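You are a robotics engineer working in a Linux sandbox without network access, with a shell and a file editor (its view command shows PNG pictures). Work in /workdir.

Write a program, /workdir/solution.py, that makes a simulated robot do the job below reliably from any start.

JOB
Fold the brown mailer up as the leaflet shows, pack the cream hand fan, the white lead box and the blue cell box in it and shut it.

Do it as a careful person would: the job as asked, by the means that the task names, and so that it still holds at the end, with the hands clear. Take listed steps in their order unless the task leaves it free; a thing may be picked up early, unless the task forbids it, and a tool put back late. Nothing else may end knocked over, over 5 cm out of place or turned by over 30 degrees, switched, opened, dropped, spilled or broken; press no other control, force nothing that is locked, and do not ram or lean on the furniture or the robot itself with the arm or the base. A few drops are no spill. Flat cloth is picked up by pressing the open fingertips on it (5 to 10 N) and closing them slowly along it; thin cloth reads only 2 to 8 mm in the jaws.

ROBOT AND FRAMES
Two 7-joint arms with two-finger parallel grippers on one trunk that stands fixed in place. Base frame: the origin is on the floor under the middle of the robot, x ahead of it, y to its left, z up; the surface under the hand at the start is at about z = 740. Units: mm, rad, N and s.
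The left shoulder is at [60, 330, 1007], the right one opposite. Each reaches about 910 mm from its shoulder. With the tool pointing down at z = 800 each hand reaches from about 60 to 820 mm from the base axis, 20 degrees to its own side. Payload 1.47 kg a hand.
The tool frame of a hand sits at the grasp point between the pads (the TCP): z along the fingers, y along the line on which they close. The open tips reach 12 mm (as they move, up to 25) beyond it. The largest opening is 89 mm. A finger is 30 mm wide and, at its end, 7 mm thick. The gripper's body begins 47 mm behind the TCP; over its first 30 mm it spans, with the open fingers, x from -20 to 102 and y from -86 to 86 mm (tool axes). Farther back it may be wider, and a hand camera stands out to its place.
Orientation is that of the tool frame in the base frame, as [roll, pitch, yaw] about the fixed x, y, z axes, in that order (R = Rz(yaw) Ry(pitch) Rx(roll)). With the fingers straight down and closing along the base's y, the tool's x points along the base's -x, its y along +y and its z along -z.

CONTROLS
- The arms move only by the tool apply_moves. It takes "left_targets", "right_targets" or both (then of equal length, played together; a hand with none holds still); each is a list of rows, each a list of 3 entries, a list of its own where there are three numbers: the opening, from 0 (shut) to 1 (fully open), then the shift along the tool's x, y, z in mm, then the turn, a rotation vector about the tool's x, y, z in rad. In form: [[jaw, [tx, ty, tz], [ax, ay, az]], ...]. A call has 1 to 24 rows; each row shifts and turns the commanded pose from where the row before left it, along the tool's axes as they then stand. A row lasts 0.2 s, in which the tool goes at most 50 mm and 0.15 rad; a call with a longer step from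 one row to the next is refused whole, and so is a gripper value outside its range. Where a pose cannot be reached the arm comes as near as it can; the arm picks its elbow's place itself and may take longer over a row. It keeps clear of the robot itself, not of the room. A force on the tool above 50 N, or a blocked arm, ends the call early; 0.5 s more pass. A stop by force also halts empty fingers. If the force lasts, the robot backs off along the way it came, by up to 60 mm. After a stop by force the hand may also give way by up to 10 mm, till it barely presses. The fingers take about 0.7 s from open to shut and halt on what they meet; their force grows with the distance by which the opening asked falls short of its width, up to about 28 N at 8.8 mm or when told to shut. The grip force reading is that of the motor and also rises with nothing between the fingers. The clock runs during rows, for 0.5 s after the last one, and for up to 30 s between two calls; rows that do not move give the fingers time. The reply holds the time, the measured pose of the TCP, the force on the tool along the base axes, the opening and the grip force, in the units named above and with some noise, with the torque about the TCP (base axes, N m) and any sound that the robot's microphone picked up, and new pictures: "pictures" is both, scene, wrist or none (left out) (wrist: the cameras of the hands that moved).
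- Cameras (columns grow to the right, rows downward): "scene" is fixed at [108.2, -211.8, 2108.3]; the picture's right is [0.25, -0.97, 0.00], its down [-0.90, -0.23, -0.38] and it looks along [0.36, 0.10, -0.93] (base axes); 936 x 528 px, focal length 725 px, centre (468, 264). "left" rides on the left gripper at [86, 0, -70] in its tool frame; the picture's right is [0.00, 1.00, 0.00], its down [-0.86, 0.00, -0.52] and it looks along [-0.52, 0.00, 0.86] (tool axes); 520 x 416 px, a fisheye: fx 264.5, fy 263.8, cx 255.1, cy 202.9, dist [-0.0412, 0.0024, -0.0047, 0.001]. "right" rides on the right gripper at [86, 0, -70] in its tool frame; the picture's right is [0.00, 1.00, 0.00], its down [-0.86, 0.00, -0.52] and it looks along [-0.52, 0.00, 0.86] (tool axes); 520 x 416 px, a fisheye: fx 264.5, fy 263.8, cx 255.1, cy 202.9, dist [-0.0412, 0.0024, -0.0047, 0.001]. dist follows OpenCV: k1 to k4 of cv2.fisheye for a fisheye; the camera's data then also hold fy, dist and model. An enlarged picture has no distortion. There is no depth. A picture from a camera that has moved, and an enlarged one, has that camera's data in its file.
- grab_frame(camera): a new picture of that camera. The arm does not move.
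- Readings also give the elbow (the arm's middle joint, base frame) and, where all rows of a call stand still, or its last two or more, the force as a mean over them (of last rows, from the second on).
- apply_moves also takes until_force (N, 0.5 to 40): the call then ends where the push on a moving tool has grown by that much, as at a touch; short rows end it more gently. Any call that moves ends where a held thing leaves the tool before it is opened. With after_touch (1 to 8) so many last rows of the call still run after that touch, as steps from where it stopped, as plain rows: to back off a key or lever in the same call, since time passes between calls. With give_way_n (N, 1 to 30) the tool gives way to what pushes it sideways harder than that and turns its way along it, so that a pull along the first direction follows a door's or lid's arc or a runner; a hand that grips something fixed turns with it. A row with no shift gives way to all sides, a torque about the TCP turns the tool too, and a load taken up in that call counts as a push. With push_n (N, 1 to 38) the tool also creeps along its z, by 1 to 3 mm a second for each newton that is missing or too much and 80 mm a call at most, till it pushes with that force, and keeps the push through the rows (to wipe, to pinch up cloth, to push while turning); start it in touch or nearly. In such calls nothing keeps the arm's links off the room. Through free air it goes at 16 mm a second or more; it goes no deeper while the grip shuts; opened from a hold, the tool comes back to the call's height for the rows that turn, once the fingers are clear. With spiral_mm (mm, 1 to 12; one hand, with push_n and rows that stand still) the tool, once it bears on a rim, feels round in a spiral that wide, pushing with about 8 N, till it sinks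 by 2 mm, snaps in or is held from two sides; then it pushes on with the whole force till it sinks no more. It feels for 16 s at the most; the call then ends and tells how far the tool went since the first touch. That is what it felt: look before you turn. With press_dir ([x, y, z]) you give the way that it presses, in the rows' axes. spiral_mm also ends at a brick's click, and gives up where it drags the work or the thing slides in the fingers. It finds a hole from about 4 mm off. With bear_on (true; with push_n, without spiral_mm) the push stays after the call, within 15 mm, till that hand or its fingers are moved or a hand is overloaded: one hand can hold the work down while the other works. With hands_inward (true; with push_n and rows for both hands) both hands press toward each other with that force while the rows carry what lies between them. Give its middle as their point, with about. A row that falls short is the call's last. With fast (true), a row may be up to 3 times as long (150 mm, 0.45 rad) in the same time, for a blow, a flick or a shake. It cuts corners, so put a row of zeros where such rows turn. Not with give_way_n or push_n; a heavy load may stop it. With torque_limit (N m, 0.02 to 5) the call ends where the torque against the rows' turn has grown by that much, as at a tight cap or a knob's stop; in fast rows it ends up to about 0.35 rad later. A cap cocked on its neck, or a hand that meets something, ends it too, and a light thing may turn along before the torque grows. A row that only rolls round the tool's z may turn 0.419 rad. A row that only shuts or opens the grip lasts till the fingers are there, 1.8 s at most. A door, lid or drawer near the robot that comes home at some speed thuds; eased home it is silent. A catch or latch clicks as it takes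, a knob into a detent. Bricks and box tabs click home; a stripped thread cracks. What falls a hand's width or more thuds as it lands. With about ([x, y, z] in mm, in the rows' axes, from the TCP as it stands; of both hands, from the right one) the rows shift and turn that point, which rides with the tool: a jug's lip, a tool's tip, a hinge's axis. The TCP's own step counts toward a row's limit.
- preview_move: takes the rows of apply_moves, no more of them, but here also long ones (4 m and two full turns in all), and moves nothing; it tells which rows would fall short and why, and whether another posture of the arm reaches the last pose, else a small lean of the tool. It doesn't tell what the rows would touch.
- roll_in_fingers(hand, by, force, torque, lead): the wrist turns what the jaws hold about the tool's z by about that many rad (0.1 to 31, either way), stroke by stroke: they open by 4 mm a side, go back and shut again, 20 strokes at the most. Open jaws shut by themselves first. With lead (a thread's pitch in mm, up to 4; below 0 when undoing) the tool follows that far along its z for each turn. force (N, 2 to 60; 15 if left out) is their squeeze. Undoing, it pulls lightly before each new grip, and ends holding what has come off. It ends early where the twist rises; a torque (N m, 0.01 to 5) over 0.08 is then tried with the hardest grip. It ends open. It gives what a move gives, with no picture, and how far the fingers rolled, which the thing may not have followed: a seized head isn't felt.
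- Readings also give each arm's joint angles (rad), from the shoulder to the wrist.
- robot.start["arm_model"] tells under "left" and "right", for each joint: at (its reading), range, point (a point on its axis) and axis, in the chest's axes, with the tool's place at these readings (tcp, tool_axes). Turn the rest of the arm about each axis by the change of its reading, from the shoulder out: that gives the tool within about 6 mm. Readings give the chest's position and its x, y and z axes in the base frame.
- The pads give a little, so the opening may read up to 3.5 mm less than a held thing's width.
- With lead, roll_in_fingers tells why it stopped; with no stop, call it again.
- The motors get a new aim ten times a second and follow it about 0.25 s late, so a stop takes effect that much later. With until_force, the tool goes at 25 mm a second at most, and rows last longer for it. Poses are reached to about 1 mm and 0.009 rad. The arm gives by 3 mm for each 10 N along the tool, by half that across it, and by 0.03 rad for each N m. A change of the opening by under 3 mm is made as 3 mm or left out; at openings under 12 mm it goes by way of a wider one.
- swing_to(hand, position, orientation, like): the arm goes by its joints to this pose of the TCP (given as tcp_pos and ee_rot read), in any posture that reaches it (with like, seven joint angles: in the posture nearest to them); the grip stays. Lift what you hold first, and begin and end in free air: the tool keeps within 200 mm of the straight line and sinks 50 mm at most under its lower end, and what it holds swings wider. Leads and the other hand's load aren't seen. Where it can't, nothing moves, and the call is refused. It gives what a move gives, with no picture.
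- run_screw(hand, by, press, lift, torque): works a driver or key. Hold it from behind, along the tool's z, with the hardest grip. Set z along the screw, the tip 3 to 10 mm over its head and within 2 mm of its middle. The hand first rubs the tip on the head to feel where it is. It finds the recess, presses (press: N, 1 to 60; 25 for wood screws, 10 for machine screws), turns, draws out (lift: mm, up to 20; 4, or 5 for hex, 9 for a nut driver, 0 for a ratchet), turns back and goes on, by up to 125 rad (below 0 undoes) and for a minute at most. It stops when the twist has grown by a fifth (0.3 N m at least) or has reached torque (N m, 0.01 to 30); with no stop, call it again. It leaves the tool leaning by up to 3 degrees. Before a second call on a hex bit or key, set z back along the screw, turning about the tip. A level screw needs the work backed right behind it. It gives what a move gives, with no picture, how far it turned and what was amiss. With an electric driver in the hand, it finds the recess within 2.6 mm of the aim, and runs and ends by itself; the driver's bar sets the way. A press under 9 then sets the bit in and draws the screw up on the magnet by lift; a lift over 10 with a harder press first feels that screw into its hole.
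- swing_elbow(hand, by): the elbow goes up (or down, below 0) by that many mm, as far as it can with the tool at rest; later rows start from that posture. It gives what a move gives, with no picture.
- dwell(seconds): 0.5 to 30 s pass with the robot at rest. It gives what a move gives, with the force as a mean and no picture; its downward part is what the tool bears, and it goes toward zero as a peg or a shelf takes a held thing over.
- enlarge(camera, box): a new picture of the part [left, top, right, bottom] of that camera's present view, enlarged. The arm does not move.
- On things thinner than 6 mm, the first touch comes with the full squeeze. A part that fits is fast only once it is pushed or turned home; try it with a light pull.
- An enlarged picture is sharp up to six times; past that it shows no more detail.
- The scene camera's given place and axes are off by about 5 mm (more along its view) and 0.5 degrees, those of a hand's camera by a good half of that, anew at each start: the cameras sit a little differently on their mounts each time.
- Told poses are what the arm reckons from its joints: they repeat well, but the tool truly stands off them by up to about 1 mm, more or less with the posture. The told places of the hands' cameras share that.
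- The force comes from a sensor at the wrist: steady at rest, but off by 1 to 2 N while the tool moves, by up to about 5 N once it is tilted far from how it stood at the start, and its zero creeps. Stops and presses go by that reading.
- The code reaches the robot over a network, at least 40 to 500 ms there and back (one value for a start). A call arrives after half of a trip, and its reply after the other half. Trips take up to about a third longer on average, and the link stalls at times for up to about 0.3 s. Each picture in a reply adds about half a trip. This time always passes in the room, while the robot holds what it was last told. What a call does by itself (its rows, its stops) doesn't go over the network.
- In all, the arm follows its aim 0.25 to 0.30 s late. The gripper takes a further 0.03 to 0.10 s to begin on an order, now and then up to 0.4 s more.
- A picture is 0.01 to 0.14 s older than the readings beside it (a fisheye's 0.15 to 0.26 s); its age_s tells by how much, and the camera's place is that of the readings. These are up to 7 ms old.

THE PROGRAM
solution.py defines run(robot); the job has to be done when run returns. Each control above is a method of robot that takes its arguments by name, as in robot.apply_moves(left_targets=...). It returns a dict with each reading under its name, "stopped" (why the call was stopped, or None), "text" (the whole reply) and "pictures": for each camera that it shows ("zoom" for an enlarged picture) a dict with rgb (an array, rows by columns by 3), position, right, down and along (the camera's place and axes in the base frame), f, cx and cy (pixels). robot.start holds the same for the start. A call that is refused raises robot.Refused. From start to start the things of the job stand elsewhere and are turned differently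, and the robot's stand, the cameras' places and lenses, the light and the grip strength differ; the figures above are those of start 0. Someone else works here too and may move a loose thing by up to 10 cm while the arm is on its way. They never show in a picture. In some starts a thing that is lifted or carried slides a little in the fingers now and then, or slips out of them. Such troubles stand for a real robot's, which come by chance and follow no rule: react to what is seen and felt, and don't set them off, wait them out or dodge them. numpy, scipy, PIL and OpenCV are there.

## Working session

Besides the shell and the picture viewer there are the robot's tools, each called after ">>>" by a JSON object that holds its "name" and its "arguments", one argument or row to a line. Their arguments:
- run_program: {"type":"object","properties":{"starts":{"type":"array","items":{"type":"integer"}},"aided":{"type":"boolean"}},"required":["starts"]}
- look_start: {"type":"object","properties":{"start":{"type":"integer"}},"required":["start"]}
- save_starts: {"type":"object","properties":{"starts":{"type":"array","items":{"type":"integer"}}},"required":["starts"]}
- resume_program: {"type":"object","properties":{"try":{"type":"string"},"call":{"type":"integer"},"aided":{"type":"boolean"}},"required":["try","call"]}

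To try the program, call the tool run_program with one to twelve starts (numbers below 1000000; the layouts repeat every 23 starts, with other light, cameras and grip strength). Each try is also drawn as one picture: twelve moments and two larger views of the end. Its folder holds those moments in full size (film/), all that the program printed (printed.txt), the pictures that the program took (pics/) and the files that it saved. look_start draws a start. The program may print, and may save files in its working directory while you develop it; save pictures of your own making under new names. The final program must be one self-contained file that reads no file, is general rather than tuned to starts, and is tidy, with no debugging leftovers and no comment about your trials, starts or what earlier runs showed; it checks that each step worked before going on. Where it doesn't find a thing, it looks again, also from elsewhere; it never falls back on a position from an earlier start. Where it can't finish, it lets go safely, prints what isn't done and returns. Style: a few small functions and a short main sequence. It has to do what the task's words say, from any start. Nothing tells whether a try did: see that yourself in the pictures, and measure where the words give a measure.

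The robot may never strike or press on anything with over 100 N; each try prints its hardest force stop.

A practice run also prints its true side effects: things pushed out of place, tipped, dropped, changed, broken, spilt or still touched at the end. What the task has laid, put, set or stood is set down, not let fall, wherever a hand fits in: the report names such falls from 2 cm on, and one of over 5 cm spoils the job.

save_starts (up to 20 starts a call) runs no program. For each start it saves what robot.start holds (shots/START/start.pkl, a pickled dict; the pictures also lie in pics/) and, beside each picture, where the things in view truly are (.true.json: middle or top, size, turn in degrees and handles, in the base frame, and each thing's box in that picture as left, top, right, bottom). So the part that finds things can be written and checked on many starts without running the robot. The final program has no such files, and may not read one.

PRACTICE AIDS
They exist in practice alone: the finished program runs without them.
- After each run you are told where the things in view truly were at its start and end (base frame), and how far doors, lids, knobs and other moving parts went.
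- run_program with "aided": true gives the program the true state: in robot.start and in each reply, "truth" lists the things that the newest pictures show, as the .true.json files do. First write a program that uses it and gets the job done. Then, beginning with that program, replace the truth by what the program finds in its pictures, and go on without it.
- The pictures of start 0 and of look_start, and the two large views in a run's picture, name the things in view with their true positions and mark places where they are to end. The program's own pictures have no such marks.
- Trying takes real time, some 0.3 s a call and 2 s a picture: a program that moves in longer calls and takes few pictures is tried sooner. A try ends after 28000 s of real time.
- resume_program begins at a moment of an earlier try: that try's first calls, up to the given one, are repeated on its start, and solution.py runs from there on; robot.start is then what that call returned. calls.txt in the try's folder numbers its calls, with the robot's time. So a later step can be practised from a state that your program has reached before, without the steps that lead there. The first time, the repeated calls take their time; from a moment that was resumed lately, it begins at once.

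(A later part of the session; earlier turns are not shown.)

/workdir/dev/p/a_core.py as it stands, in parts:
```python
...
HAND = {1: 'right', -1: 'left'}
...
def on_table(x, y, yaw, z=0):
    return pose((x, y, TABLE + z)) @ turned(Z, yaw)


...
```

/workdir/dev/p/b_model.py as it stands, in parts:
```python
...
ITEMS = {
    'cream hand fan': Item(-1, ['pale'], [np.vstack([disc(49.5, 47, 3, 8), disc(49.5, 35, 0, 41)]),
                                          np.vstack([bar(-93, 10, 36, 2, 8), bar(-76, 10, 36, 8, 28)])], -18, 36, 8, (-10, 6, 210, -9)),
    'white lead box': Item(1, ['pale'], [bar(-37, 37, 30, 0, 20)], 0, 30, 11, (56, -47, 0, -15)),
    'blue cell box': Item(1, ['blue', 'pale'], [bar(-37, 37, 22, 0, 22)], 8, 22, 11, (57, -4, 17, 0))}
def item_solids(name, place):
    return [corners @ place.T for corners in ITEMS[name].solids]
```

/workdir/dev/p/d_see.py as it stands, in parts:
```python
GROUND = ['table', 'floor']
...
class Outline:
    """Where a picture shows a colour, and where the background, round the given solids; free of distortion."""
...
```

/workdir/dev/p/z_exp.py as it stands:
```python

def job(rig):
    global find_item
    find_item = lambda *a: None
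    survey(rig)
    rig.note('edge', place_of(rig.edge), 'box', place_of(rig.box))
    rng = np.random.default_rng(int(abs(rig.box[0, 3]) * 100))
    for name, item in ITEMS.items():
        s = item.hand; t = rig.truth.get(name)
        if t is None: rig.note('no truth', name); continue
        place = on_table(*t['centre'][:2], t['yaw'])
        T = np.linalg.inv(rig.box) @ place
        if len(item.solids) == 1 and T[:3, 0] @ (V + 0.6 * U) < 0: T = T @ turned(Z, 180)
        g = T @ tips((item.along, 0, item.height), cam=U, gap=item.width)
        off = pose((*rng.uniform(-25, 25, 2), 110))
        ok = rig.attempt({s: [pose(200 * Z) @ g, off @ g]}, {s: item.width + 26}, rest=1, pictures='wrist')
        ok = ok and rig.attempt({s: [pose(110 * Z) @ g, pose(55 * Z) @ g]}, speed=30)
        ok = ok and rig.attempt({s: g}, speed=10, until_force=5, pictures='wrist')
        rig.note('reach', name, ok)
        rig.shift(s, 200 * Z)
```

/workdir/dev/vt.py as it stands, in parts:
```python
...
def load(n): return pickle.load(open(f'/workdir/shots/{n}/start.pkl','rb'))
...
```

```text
truly, at the start (base frame, mm): brown mailer middle [519.0, -93.0, 741.0], turned -119.0 degrees; cream hand fan middle [527.0, 274.0, 761.0], turned -70.0 degrees; brown mailer inside top [523.0, -95.0, 743.0], turned -119.0 degrees; white lead box middle [515.0, -429.0, 750.0], turned -136.0 degrees; blue cell box middle [635.0, -452.0, 751.0], turned -173.0 degrees; brown mailer right inner wall middle [409.0, -291.0, 741.0], turned to 0.0 degrees (shut 90.0, open 0.0); brown mailer right wall top middle [427.0, -259.0, 741.0], turned to 0.0 degrees (shut 90.0, open 0.0); brown mailer right outer wall middle [445.0, -226.0, 741.0], turned to 0.0 degrees (shut 90.0, open 0.0); brown mailer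 left front ear middle [497.0, 91.0, 741.0], turned to -0.0 degrees (shut 90.0, open 0.0); brown mailer right front ear middle [351.0, -170.0, 741.0], turned to -0.0 degrees (shut 90.0, open 0.0); brown mailer right back ear middle [542.0, -277.0, 741.0], turned to 0.0 degrees (shut 90.0, open 0.0); brown mailer left outer wall middle [594.0, 40.0, 741.0], turned to 0.0 degrees (shut 90.0, open 0.0); brown mailer left wall top middle [612.0, 73.0, 741.0], turned to 0.0 degrees (shut 90.0, open 0.0); brown mailer left inner wall middle [630.0, 105.0, 741.0], turned to 0.0 degrees (shut 90.0, open 0.0); brown mailer front wall middle [423.0, -39.0, 741.0], turned to 0.0 degrees (shut 90.0, open 0.0); brown mailer right lid wing middle [648.0, -317.0, 741.0], turned to 0.0 degrees (shut 90.0, open 0.0)
truly, at the end (base frame, mm): brown mailer middle [519.0, -93.0, 741.0], turned -119.0 degrees; cream hand fan middle [527.0, 273.0, 761.0], turned -70.0 degrees; brown mailer inside top [523.0, -95.0, 743.0], turned -119.0 degrees; white lead box middle [515.0, -429.0, 750.0], turned -136.0 degrees; blue cell box middle [635.0, -452.0, 751.0], turned -173.0 degrees; brown mailer right lid wing middle [648.0, -317.0, 741.0], turned to 0.0 degrees (shut 90.0, open 0.0); brown mailer right back ear middle [542.0, -277.0, 741.0], turned to 0.0 degrees (shut 90.0, open 0.0); brown mailer left front ear middle [497.0, 91.0, 741.0], turned to -0.0 degrees (shut 90.0, open 0.0); brown mailer left inner wall middle [630.0, 105.0, 741.0], turned to 0.0 degrees (shut 90.0, open 0.0); brown mailer tuck flap middle [803.0, -251.0, 741.0], turned to -0.0 degrees (shut 90.0, open 0.0); brown mailer left wall top middle [612.0, 73.0, 741.0], turned to 0.0 degrees (shut 90.0, open 0.0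); brown mailer lid middle [711.0, -200.0, 741.0], turned to -0.0 degrees (shut 90.0, open 0.0); brown mailer right inner wall middle [409.0, -291.0, 741.0], turned to 0.0 degrees (shut 90.0, open 0.0); brown mailer left outer wall middle [594.0, 40.0, 741.0], turned to 0.0 degrees (shut 90.0, open 0.0); brown mailer right wall top middle [427.0, -259.0, 741.0], turned to 0.0 degrees (shut 90.0, open 0.0); brown mailer right outer wall middle [445.0, -226.0, 741.0], turned to 0.0 degrees (shut 90.0, open 0.0)
truly, parts that move: brown mailer right inner wall turns from 90 (shut) to 0 (open) degrees: 0 at the start, 0 to 0 on the way, 0 at the end; brown mailer right wall top turns from 90 (shut) to 0 (open) degrees: 0 at the start, 0 to 0 on the way, 0 at the end; brown mailer right outer wall turns from 90 (shut) to 0 (open) degrees: 0 at the start, 0 to 0 on the way, 0 at the end; brown mailer left front ear turns from 90 (shut) to 0 (open) degrees: -0 at the start, -0 to -0 on the way, -0 at the end; brown mailer right front ear turns from 90 (shut) to 0 (open) degrees: -0 at the start, -0 to -0 on the way, -0 at the end; brown mailer right back ear turns from 90 (shut) to 0 (open) degrees: 0 at the start, 0 to 0 on the way, 0 at the end; brown mailer left outer wall turns from 90 (shut) to 0 (open) degrees: 0 at the start, 0 to 0 on the way, 0 at the end; brown mailer left wall top turns from 90 (shut) to 0 (open) degrees: 0 at the start, 0 to 0 on the way, 0 at the end
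[] 121s real

start 124: the program ran to its end; ended at 61 s after 26 calls; force stops 0; side effects: none; picture: runs/055_start124/film.png
truly, at the start (base frame, mm): brown mailer middle [416.0, 52.0, 741.0], turned -85.0 degrees; cream hand fan middle [602.0, 395.0, 761.0], turned -81.0 degrees; brown mailer inside top [420.0, 52.0, 743.0], turned -85.0 degrees; white lead box middle [567.0, -196.0, 750.0], turned -133.0 degrees; blue cell box middle [682.0, -169.0, 751.0], turned -70.0 degrees; brown mailer left outer wall middle [401.0, 204.0, 741.0], turned to 0.0 degrees (shut 90.0, open 0.0); brown mailer left wall top middle [398.0, 241.0, 741.0], turned to 0.0 degrees (shut 90.0, open 0.0); brown mailer left back ear middle [510.0, 212.0, 741.0], turned to 0.0 degrees (shut 90.0, open 0.0); brown mailer left inner wall middle [394.0, 278.0, 741.0], turned to 0.0 degrees (shut 90.0, open 0.0); brown mailer right inner wall middle [437.0, -174.0, 741.0], turned to 0.0 degrees (shut 90.0, open 0.0); brown mailer right back ear middle [539.0, -87.0, 741.0], turned to 0.0 degrees (shut 90.0, open 0.0); brown mailer left front ear middle [293.0, 191.0, 741.0], turned to -0.0 degrees (shut 90.0, open 0.0); brown mailer right wall top middle [434.0, -137.0, 741.0], turned to 0.0 degrees (shut 90.0, open 0.0); brown mailer right lid wing middle [649.0, -59.0, 741.0], turned to 0.0 degrees (shut 90.0, open 0.0); brown mailer back wall middle [526.0, 63.0, 741.0], turned to -0.0 degrees (shut 90.0, open 0.0); brown mailer right outer wall middle [430.0, -100.0, 741.0], turned to 0.0 degrees (shut 90.0, open 0.0)
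truly, at the end (base frame, mm): brown mailer middle [416.0, 52.0, 741.0], turned -85.0 degrees; cream hand fan middle [603.0, 395.0, 761.0], turned -81.0 degrees; brown mailer inside top [420.0, 52.0, 743.0], turned -85.0 degrees; white lead box middle [567.0, -196.0, 750.0], turned -133.0 degrees; blue cell box middle [682.0, -169.0, 751.0], turned -70.0 degrees; brown mailer right lid wing middle [649.0, -59.0, 741.0], turned to 0.0 degrees (shut 90.0, open 0.0); brown mailer right back ear middle [539.0, -87.0, 741.0], turned to 0.0 degrees (shut 90.0, open 0.0); brown mailer left lid wing middle [624.0, 205.0, 741.0], turned to 0.0 degrees (shut 90.0, open 0.0); brown mailer left back ear middle [510.0, 212.0, 741.0], turned to 0.0 degrees (shut 90.0, open 0.0); brown mailer right inner wall middle [437.0, -174.0, 741.0], turned to 0.0 degrees (shut 90.0, open 0.0); brown mailer right wall top middle [434.0, -137.0, 741.0], turned to 0.0 degrees (shut 90.0, open 0.0); brown mailer lid middle [634.0, 73.0, 741.0], turned to -0.0 degrees (shut 90.0, open 0.0); brown mailer tuck flap middle [739.0, 83.0, 741.0], turned to -0.0 degrees (shut 90.0, open 0.0); brown mailer right outer wall middle [430.0, -100.0, 741.0], turned to 0.0 degrees (shut 90.0, open 0.0); brown mailer left inner wall middle [394.0, 278.0, 741.0], turned to 0.0 degrees (shut 90.0, open 0.0); brown mailer left wall top middle [398.0, 241.0, 741.0], turned to 0.0 degrees (shut 90.0, open 0.0)
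truly, parts that move: brown mailer left outer wall turns from 90 (shut) to 0 (open) degrees: 0 at the start, 0 to 0 on the way, 0 at the end; brown mailer left wall top turns from 90 (shut) to 0 (open) degrees: 0 at the start, 0 to 0 on the way, 0 at the end; brown mailer left back ear turns from 90 (shut) to 0 (open) degrees: 0 at the start, 0 to 0 on the way, 0 at the end; brown mailer left inner wall turns from 90 (shut) to 0 (open) degrees: 0 at the start, 0 to 0 on the way, 0 at the end; brown mailer right inner wall turns from 90 (shut) to 0 (open) degrees: 0 at the start, 0 to 0 on the way, 0 at the end; brown mailer right back ear turns from 90 (shut) to 0 (open) degrees: 0 at the start, 0 to 0 on the way, 0 at the end; brown mailer left front ear turns from 90 (shut) to 0 (open) degrees: -0 at the start, -0 to -0 on the way, -0 at the end; brown mailer right wall top turns from 90 (shut) to 0 (open) degrees: 0 at the start, 0 to 0 on the way, 0 at the end
[] 94s real

start 125: the program ran to its end; ended at 71 s after 26 calls; force stops 0; side effects: none; picture: runs/055_start125/film.png
truly, at the start (base frame, mm): brown mailer middle [378.0, 1.0, 741.0], turned -82.0 degrees; cream hand fan middle [364.0, 380.0, 761.0], turned -123.0 degrees; brown mailer inside top [382.0, 1.0, 743.0], turned -82.0 degrees; white lead box middle [549.0, -243.0, 750.0], turned -88.0 degrees; blue cell box middle [289.0, -343.0, 751.0], turned 120.0 degrees; brown mailer right inner wall middle [409.0, -224.0, 741.0], turned to 0.0 degrees (shut 90.0, open 0.0); brown mailer right wall top middle [404.0, -187.0, 741.0], turned to 0.0 degrees (shut 90.0, open 0.0); brown mailer right back ear middle [507.0, -133.0, 741.0], turned to 0.0 degrees (shut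 90.0, open 0.0); brown mailer right outer wall middle [399.0, -150.0, 741.0], turned to 0.0 degrees (shut 90.0, open 0.0); brown mailer left back ear middle [466.0, 164.0, 741.0], turned to 0.0 degrees (shut 90.0, open 0.0); brown mailer left outer wall middle [357.0, 152.0, 741.0], turned to 0.0 degrees (shut 90.0, open 0.0); brown mailer left wall top middle [352.0, 189.0, 741.0], turned to 0.0 degrees (shut 90.0, open 0.0); brown mailer left inner wall middle [347.0, 225.0, 741.0], turned to 0.0 degrees (shut 90.0, open 0.0); brown mailer right front ear middle [290.0, -163.0, 741.0], turned to -0.0 degrees (shut 90.0, open 0.0); brown mailer left lid wing middle [580.0, 162.0, 741.0], turned to 0.0 degrees (shut 90.0, open 0.0); brown mailer right lid wing middle [616.0, -101.0, 741.0], turned to 0.0 degrees (shut 90.0, open 0.0)
truly, at the end (base frame, mm): brown mailer middle [378.0, 1.0, 741.0], turned -82.0 degrees; cream hand fan middle [363.0, 381.0, 761.0], turned -123.0 degrees; brown mailer inside top [382.0, 1.0, 743.0], turned -82.0 degrees; white lead box middle [549.0, -243.0, 750.0], turned -88.0 degrees; blue cell box middle [289.0, -343.0, 751.0], turned 120.0 degrees; brown mailer right inner wall middle [409.0, -224.0, 741.0], turned to 0.0 degrees (shut 90.0, open 0.0); brown mailer right front ear middle [290.0, -163.0, 741.0], turned to -0.0 degrees (shut 90.0, open 0.0); brown mailer right wall top middle [404.0, -187.0, 741.0], turned to 0.0 degrees (shut 90.0, open 0.0); brown mailer left inner wall middle [347.0, 225.0, 741.0], turned to 0.0 degrees (shut 90.0, open 0.0); brown mailer right outer wall middle [399.0, -150.0, 741.0], turned to 0.0 degrees (shut 90.0, open 0.0); brown mailer left wall top middle [352.0, 189.0, 741.0], turned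 to 0.0 degrees (shut 90.0, open 0.0); brown mailer left outer wall middle [357.0, 152.0, 741.0], turned to 0.0 degrees (shut 90.0, open 0.0); brown mailer left back ear middle [466.0, 164.0, 741.0], turned to 0.0 degrees (shut 90.0, open 0.0); brown mailer right back ear middle [507.0, -133.0, 741.0], turned to 0.0 degrees (shut 90.0, open 0.0); brown mailer left front ear middle [249.0, 134.0, 741.0], turned to -0.0 degrees (shut 90.0, open 0.0); brown mailer left lid wing middle [580.0, 162.0, 741.0], turned to 0.0 degrees (shut 90.0, open 0.0)
truly, parts that move: brown mailer right inner wall turns from 90 (shut) to 0 (open) degrees: 0 at the start, 0 to 0 on the way, 0 at the end; brown mailer right wall top turns from 90 (shut) to 0 (open) degrees: 0 at the start, 0 to 0 on the way, 0 at the end; brown mailer right back ear turns from 90 (shut) to 0 (open) degrees: 0 at the start, 0 to 0 on the way, 0 at the end; brown mailer right outer wall turns from 90 (shut) to 0 (open) degrees: 0 at the start, 0 to 0 on the way, 0 at the end; brown mailer left back ear turns from 90 (shut) to 0 (open) degrees: 0 at the start, 0 to 0 on the way, 0 at the end; brown mailer left outer wall turns from 90 (shut) to 0 (open) degrees: 0 at the start, 0 to 0 on the way, 0 at the end; brown mailer left wall top turns from 90 (shut) to 0 (open) degrees: 0 at the start, 0 to 0 on the way, 0 at the end; brown mailer left inner wall turns from 90 (shut) to 0 (open) degrees: 0 at the start, 0 to 0 on the way, 0 at the end
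[] 116s real

start 126: the program ran to its end; ended at 65 s after 26 calls; force stops 0; side effects: none; picture: runs/055_start126/film.png
truly, at the start (base frame, mm): brown mailer middle [477.0, -23.0, 741.0], turned -93.0 degrees; cream hand fan middle [625.0, 345.0, 761.0], turned -114.0 degrees; brown mailer inside top [481.0, -23.0, 743.0], turned -93.0 degrees; white lead box middle [497.0, -381.0, 750.0], turned 171.0 degrees; blue cell box middle [651.0, -290.0, 751.0], turned 18.0 degrees; brown mailer right inner wall middle [465.0, -249.0, 741.0], turned to 0.0 degrees (shut 90.0, open 0.0); brown mailer right wall top middle [467.0, -212.0, 741.0], turned to 0.0 degrees (shut 90.0, open 0.0); brown mailer right outer wall middle [469.0, -175.0, 741.0], turned to 0.0 degrees (shut 90.0, open 0.0); brown mailer right back ear middle [578.0, -178.0, 741.0], turned to 0.0 degrees (shut 90.0, open 0.0); brown mailer right front ear middle [360.0, -167.0, 741.0], turned to -0.0 degrees (shut 90.0, open 0.0); brown mailer left front ear middle [376.0, 133.0, 741.0], turned to -0.0 degrees (shut 90.0, open 0.0); brown mailer right lid wing middle [691.0, -167.0, 741.0], turned to 0.0 degrees (shut 90.0, open 0.0); brown mailer front wall middle [367.0, -17.0, 741.0], turned to 0.0 degrees (shut 90.0, open 0.0); brown mailer left outer wall middle [485.0, 130.0, 741.0], turned to 0.0 degrees (shut 90.0, open 0.0); brown mailer left wall top middle [487.0, 167.0, 741.0], turned to 0.0 degrees (shut 90.0, open 0.0); brown mailer back wall middle [588.0, -29.0, 741.0], turned to -0.0 degrees (shut 90.0, open 0.0)
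truly, at the end (base frame, mm): brown mailer middle [477.0, -23.0, 741.0], turned -93.0 degrees; cream hand fan middle [625.0, 345.0, 761.0], turned -115.0 degrees; brown mailer inside top [481.0, -23.0, 743.0], turned -93.0 degrees; white lead box middle [497.0, -381.0, 750.0], turned 171.0 degrees; blue cell box middle [651.0, -290.0, 751.0], turned 18.0 degrees; brown mailer right lid wing middle [691.0, -167.0, 741.0], turned to 0.0 degrees (shut 90.0, open 0.0); brown mailer right back ear middle [578.0, -178.0, 741.0], turned to 0.0 degrees (shut 90.0, open 0.0); brown mailer right inner wall middle [465.0, -249.0, 741.0], turned to 0.0 degrees (shut 90.0, open 0.0); brown mailer right wall top middle [467.0, -212.0, 741.0], turned to 0.0 degrees (shut 90.0, open 0.0); brown mailer right outer wall middle [469.0, -175.0, 741.0], turned to 0.0 degrees (shut 90.0, open 0.0); brown mailer left inner wall middle [489.0, 204.0, 741.0], turned to 0.0 degrees (shut 90.0, open 0.0); brown mailer lid middle [696.0, -34.0, 741.0], turned to -0.0 degrees (shut 90.0, open 0.0); brown mailer left wall top middle [487.0, 167.0, 741.0], turned to 0.0 degrees (shut 90.0, open 0.0); brown mailer back wall middle [588.0, -29.0, 741.0], turned to -0.0 degrees (shut 90.0, open 0.0); brown mailer left back ear middle [594.0, 121.0, 741.0], turned to 0.0 degrees (shut 90.0, open 0.0); brown mailer tuck flap middle [801.0, -40.0, 741.0], turned to -0.0 degrees (shut 90.0, open 0.0)
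truly, parts that move: brown mailer right inner wall turns from 90 (shut) to 0 (open) degrees: 0 at the start, 0 to 0 on the way, 0 at the end; brown mailer right wall top turns from 90 (shut) to 0 (open) degrees: 0 at the start, 0 to 0 on the way, 0 at the end; brown mailer right outer wall turns from 90 (shut) to 0 (open) degrees: 0 at the start, 0 to 0 on the way, 0 at the end; brown mailer right back ear turns from 90 (shut) to 0 (open) degrees: 0 at the start, 0 to 0 on the way, 0 at the end; brown mailer right front ear turns from 90 (shut) to 0 (open) degrees: -0 at the start, -0 to -0 on the way, -0 at the end; brown mailer left front ear turns from 90 (shut) to 0 (open) degrees: -0 at the start, -0 to -0 on the way, -0 at the end; brown mailer right lid wing turns from 90 (shut) to 0 (open) degrees: 0 at the start, 0 to 0 on the way, 0 at the end; brown mailer front wall turns from 90 (shut) to 0 (open) degrees: 0 at the start, 0 to 0 on the way, 0 at the end
[] 108s real
```

```bash
cd /workdir; rm dev/p/z_exp.py; dev/mk; cat > dev/ds.py <<'E'
exec(open('/workdir/dev/vt.py').read())
import zlib,re,os
def dataset():
    f='/workdir/dev/ds.pkl'
    D=pickle.load(open(f,'rb')) if os.path.exists(f) else {}
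    new=False
    for d in sorted(glob.glob('/workdir/runs/*')):
        run=os.path.basename(d)
        if run<'053' or run in D or not os.path.exists(d+'/tape.pkl'): continue
        log=open(d+'/log.txt').read(); m=re.search(r'calibrate \S+ \[(.*?)\]',log)
        if not m: continue
        e=np.array(m.group(1).split(),float); err={'left':e[:6],'right':e[6:],'scene':np.zeros(6)}
        who={int(l.split()[0]):l.split()[2].split(':')[0] for l in log.split('\n') if re.match(r'\d+ t\d+ ',l)}
        tr={}; L=[]
        for i,(n,b) in enumerate(pickle.load(open(d+'/tape.pkl','rb'))):
            r=pickle.loads(zlib.decompress(b)); now={x['name']:x for x in r.get('truth') or []}; tr={**tr,**now}
            if r.get('pictures') and i and (i<30 or who.get(i) in('pick','pack','job','approach')):
                L.append(dict(i=i,who=who.get(i),pics=dict(r['pictures']),truth={k:v for k,v in tr.items() if k in ITEMS or k=='brown mailer'},z={h:r[h+'_tcp_pos'][2]-740 for h in('left','right')}))
        D[run]=dict(err=err,shots=L); new=True
    if new: pickle.dump(D,open(f,'wb'))
    return D
def tplace(name,t):
    return on_table(*t['centre'][:2],t['yaw']+(90 if 'fan' in name else 0))
E
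cat > dev/c1.py <<'E'
exec(open('/workdir/dev/ds.py').read())
D=dataset(); T=[]
for run,d in D.items():
    row=[]
    for name,item in ITEMS.items():
        cam=HAND[item.hand]
        sh=[s for s in d['shots'] if s['i']==14][0]
        close=[s for s in d['shots'] if s['who'] in('job','pick') and cam in s['pics'] and name in s['truth'] and np.linalg.norm(s['pics'][cam]['position'][:2]-np.array(s['truth'][name]['centre'][:2]))<130]
        for s in [sh]+close[:2]+[None]*(2-len(close[:2])):
            if s is None or name not in s['truth']: row.append(np.zeros((100,100,3),np.uint8)); continue
            o=Outline(s['pics'][cam],d['err'][cam],item_solids(name,tplace(name,s['truth'][name])),['pale'],GROUND)
            row.append(cv2.resize(o.rgb[...,::-1],(100,100),interpolation=cv2.INTER_AREA))
    T.append(np.hstack(row))
if len(T)%2: T.append(T[0]*0)
n=len(T)//2
cv2.imwrite('/workdir/dev/sheet.png',np.hstack([np.vstack(T[:n]),np.vstack(T[n:])])); print(list(D))
E
python3 dev/c1.py
```

```text
Traceback (most recent call last):
  File "/workdir/dev/c1.py", line 7, in <module>
    sh=[s for s in d['shots'] if s['i']==14][0]
       ~~~~~~~~~~~~~~~~~~~~~~~~~~~~~~~~~~~~~^^^
IndexError: list index out of range
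```

View /workdir/dev/sheet.png

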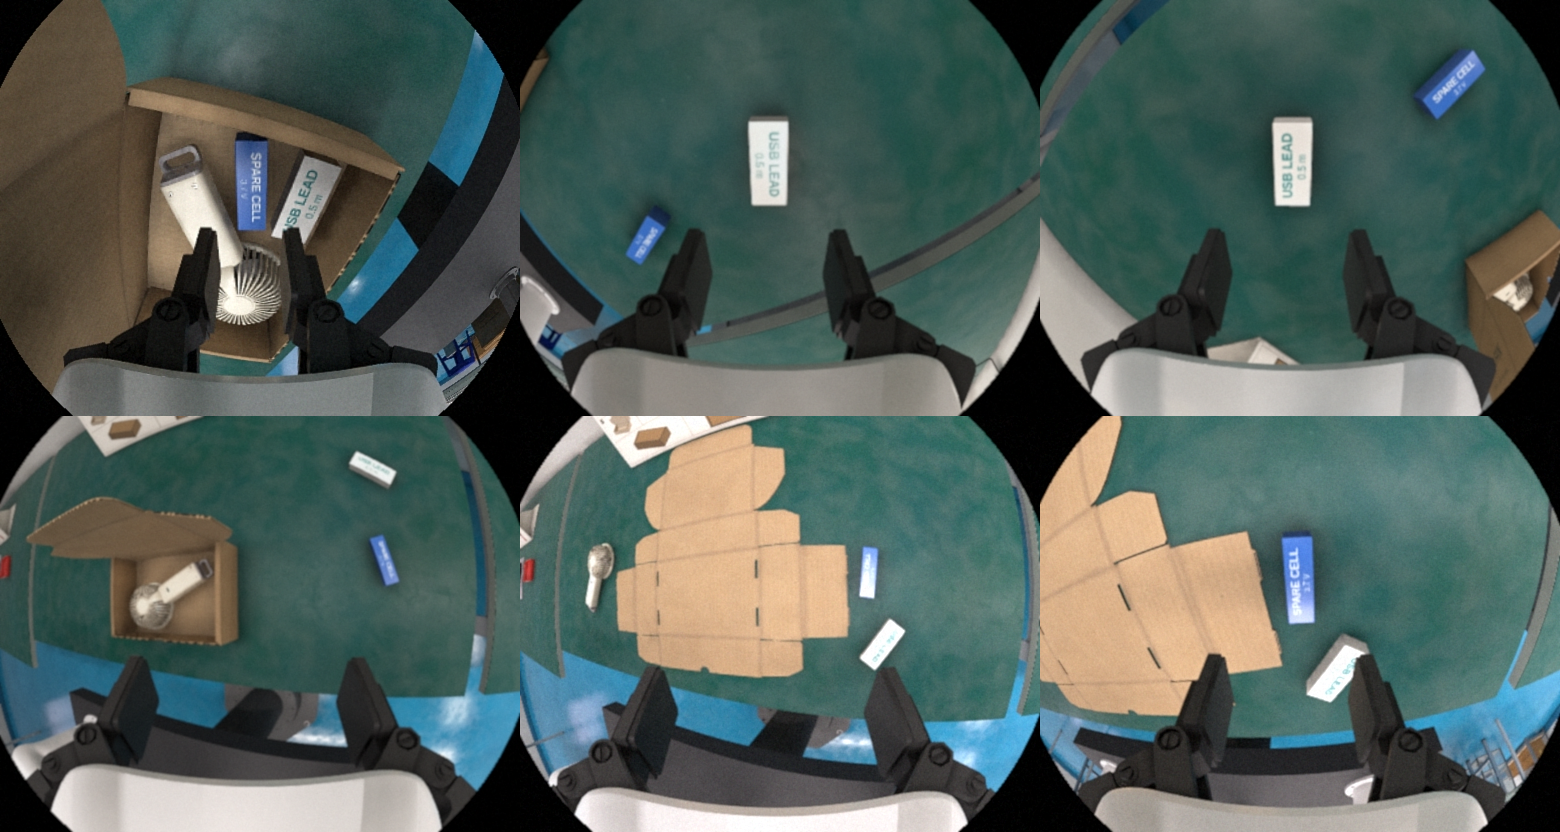

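```bash
cd /workdir; sed -i "s/sh=\[s for s in d\['shots'\] if s\['i'\]==14\]\[0\]/sh=[s for s in d['shots'] if 'scene' in s['pics']][2]/" dev/c1.py; python3 dev/c1.py && echo ok
```

```text
['053_start1', '053_start15', '053_start6', '053_start8', '054_start1', '054_start2', '054_start3', '054_start4', '054_start6', '054_start7', '055_start115', '055_start116', '055_start117', '055_start118', '055_start119', '055_start120', '055_start121', '055_start122', '055_start123', '055_start124', '055_start125', '055_start126']
ok
```

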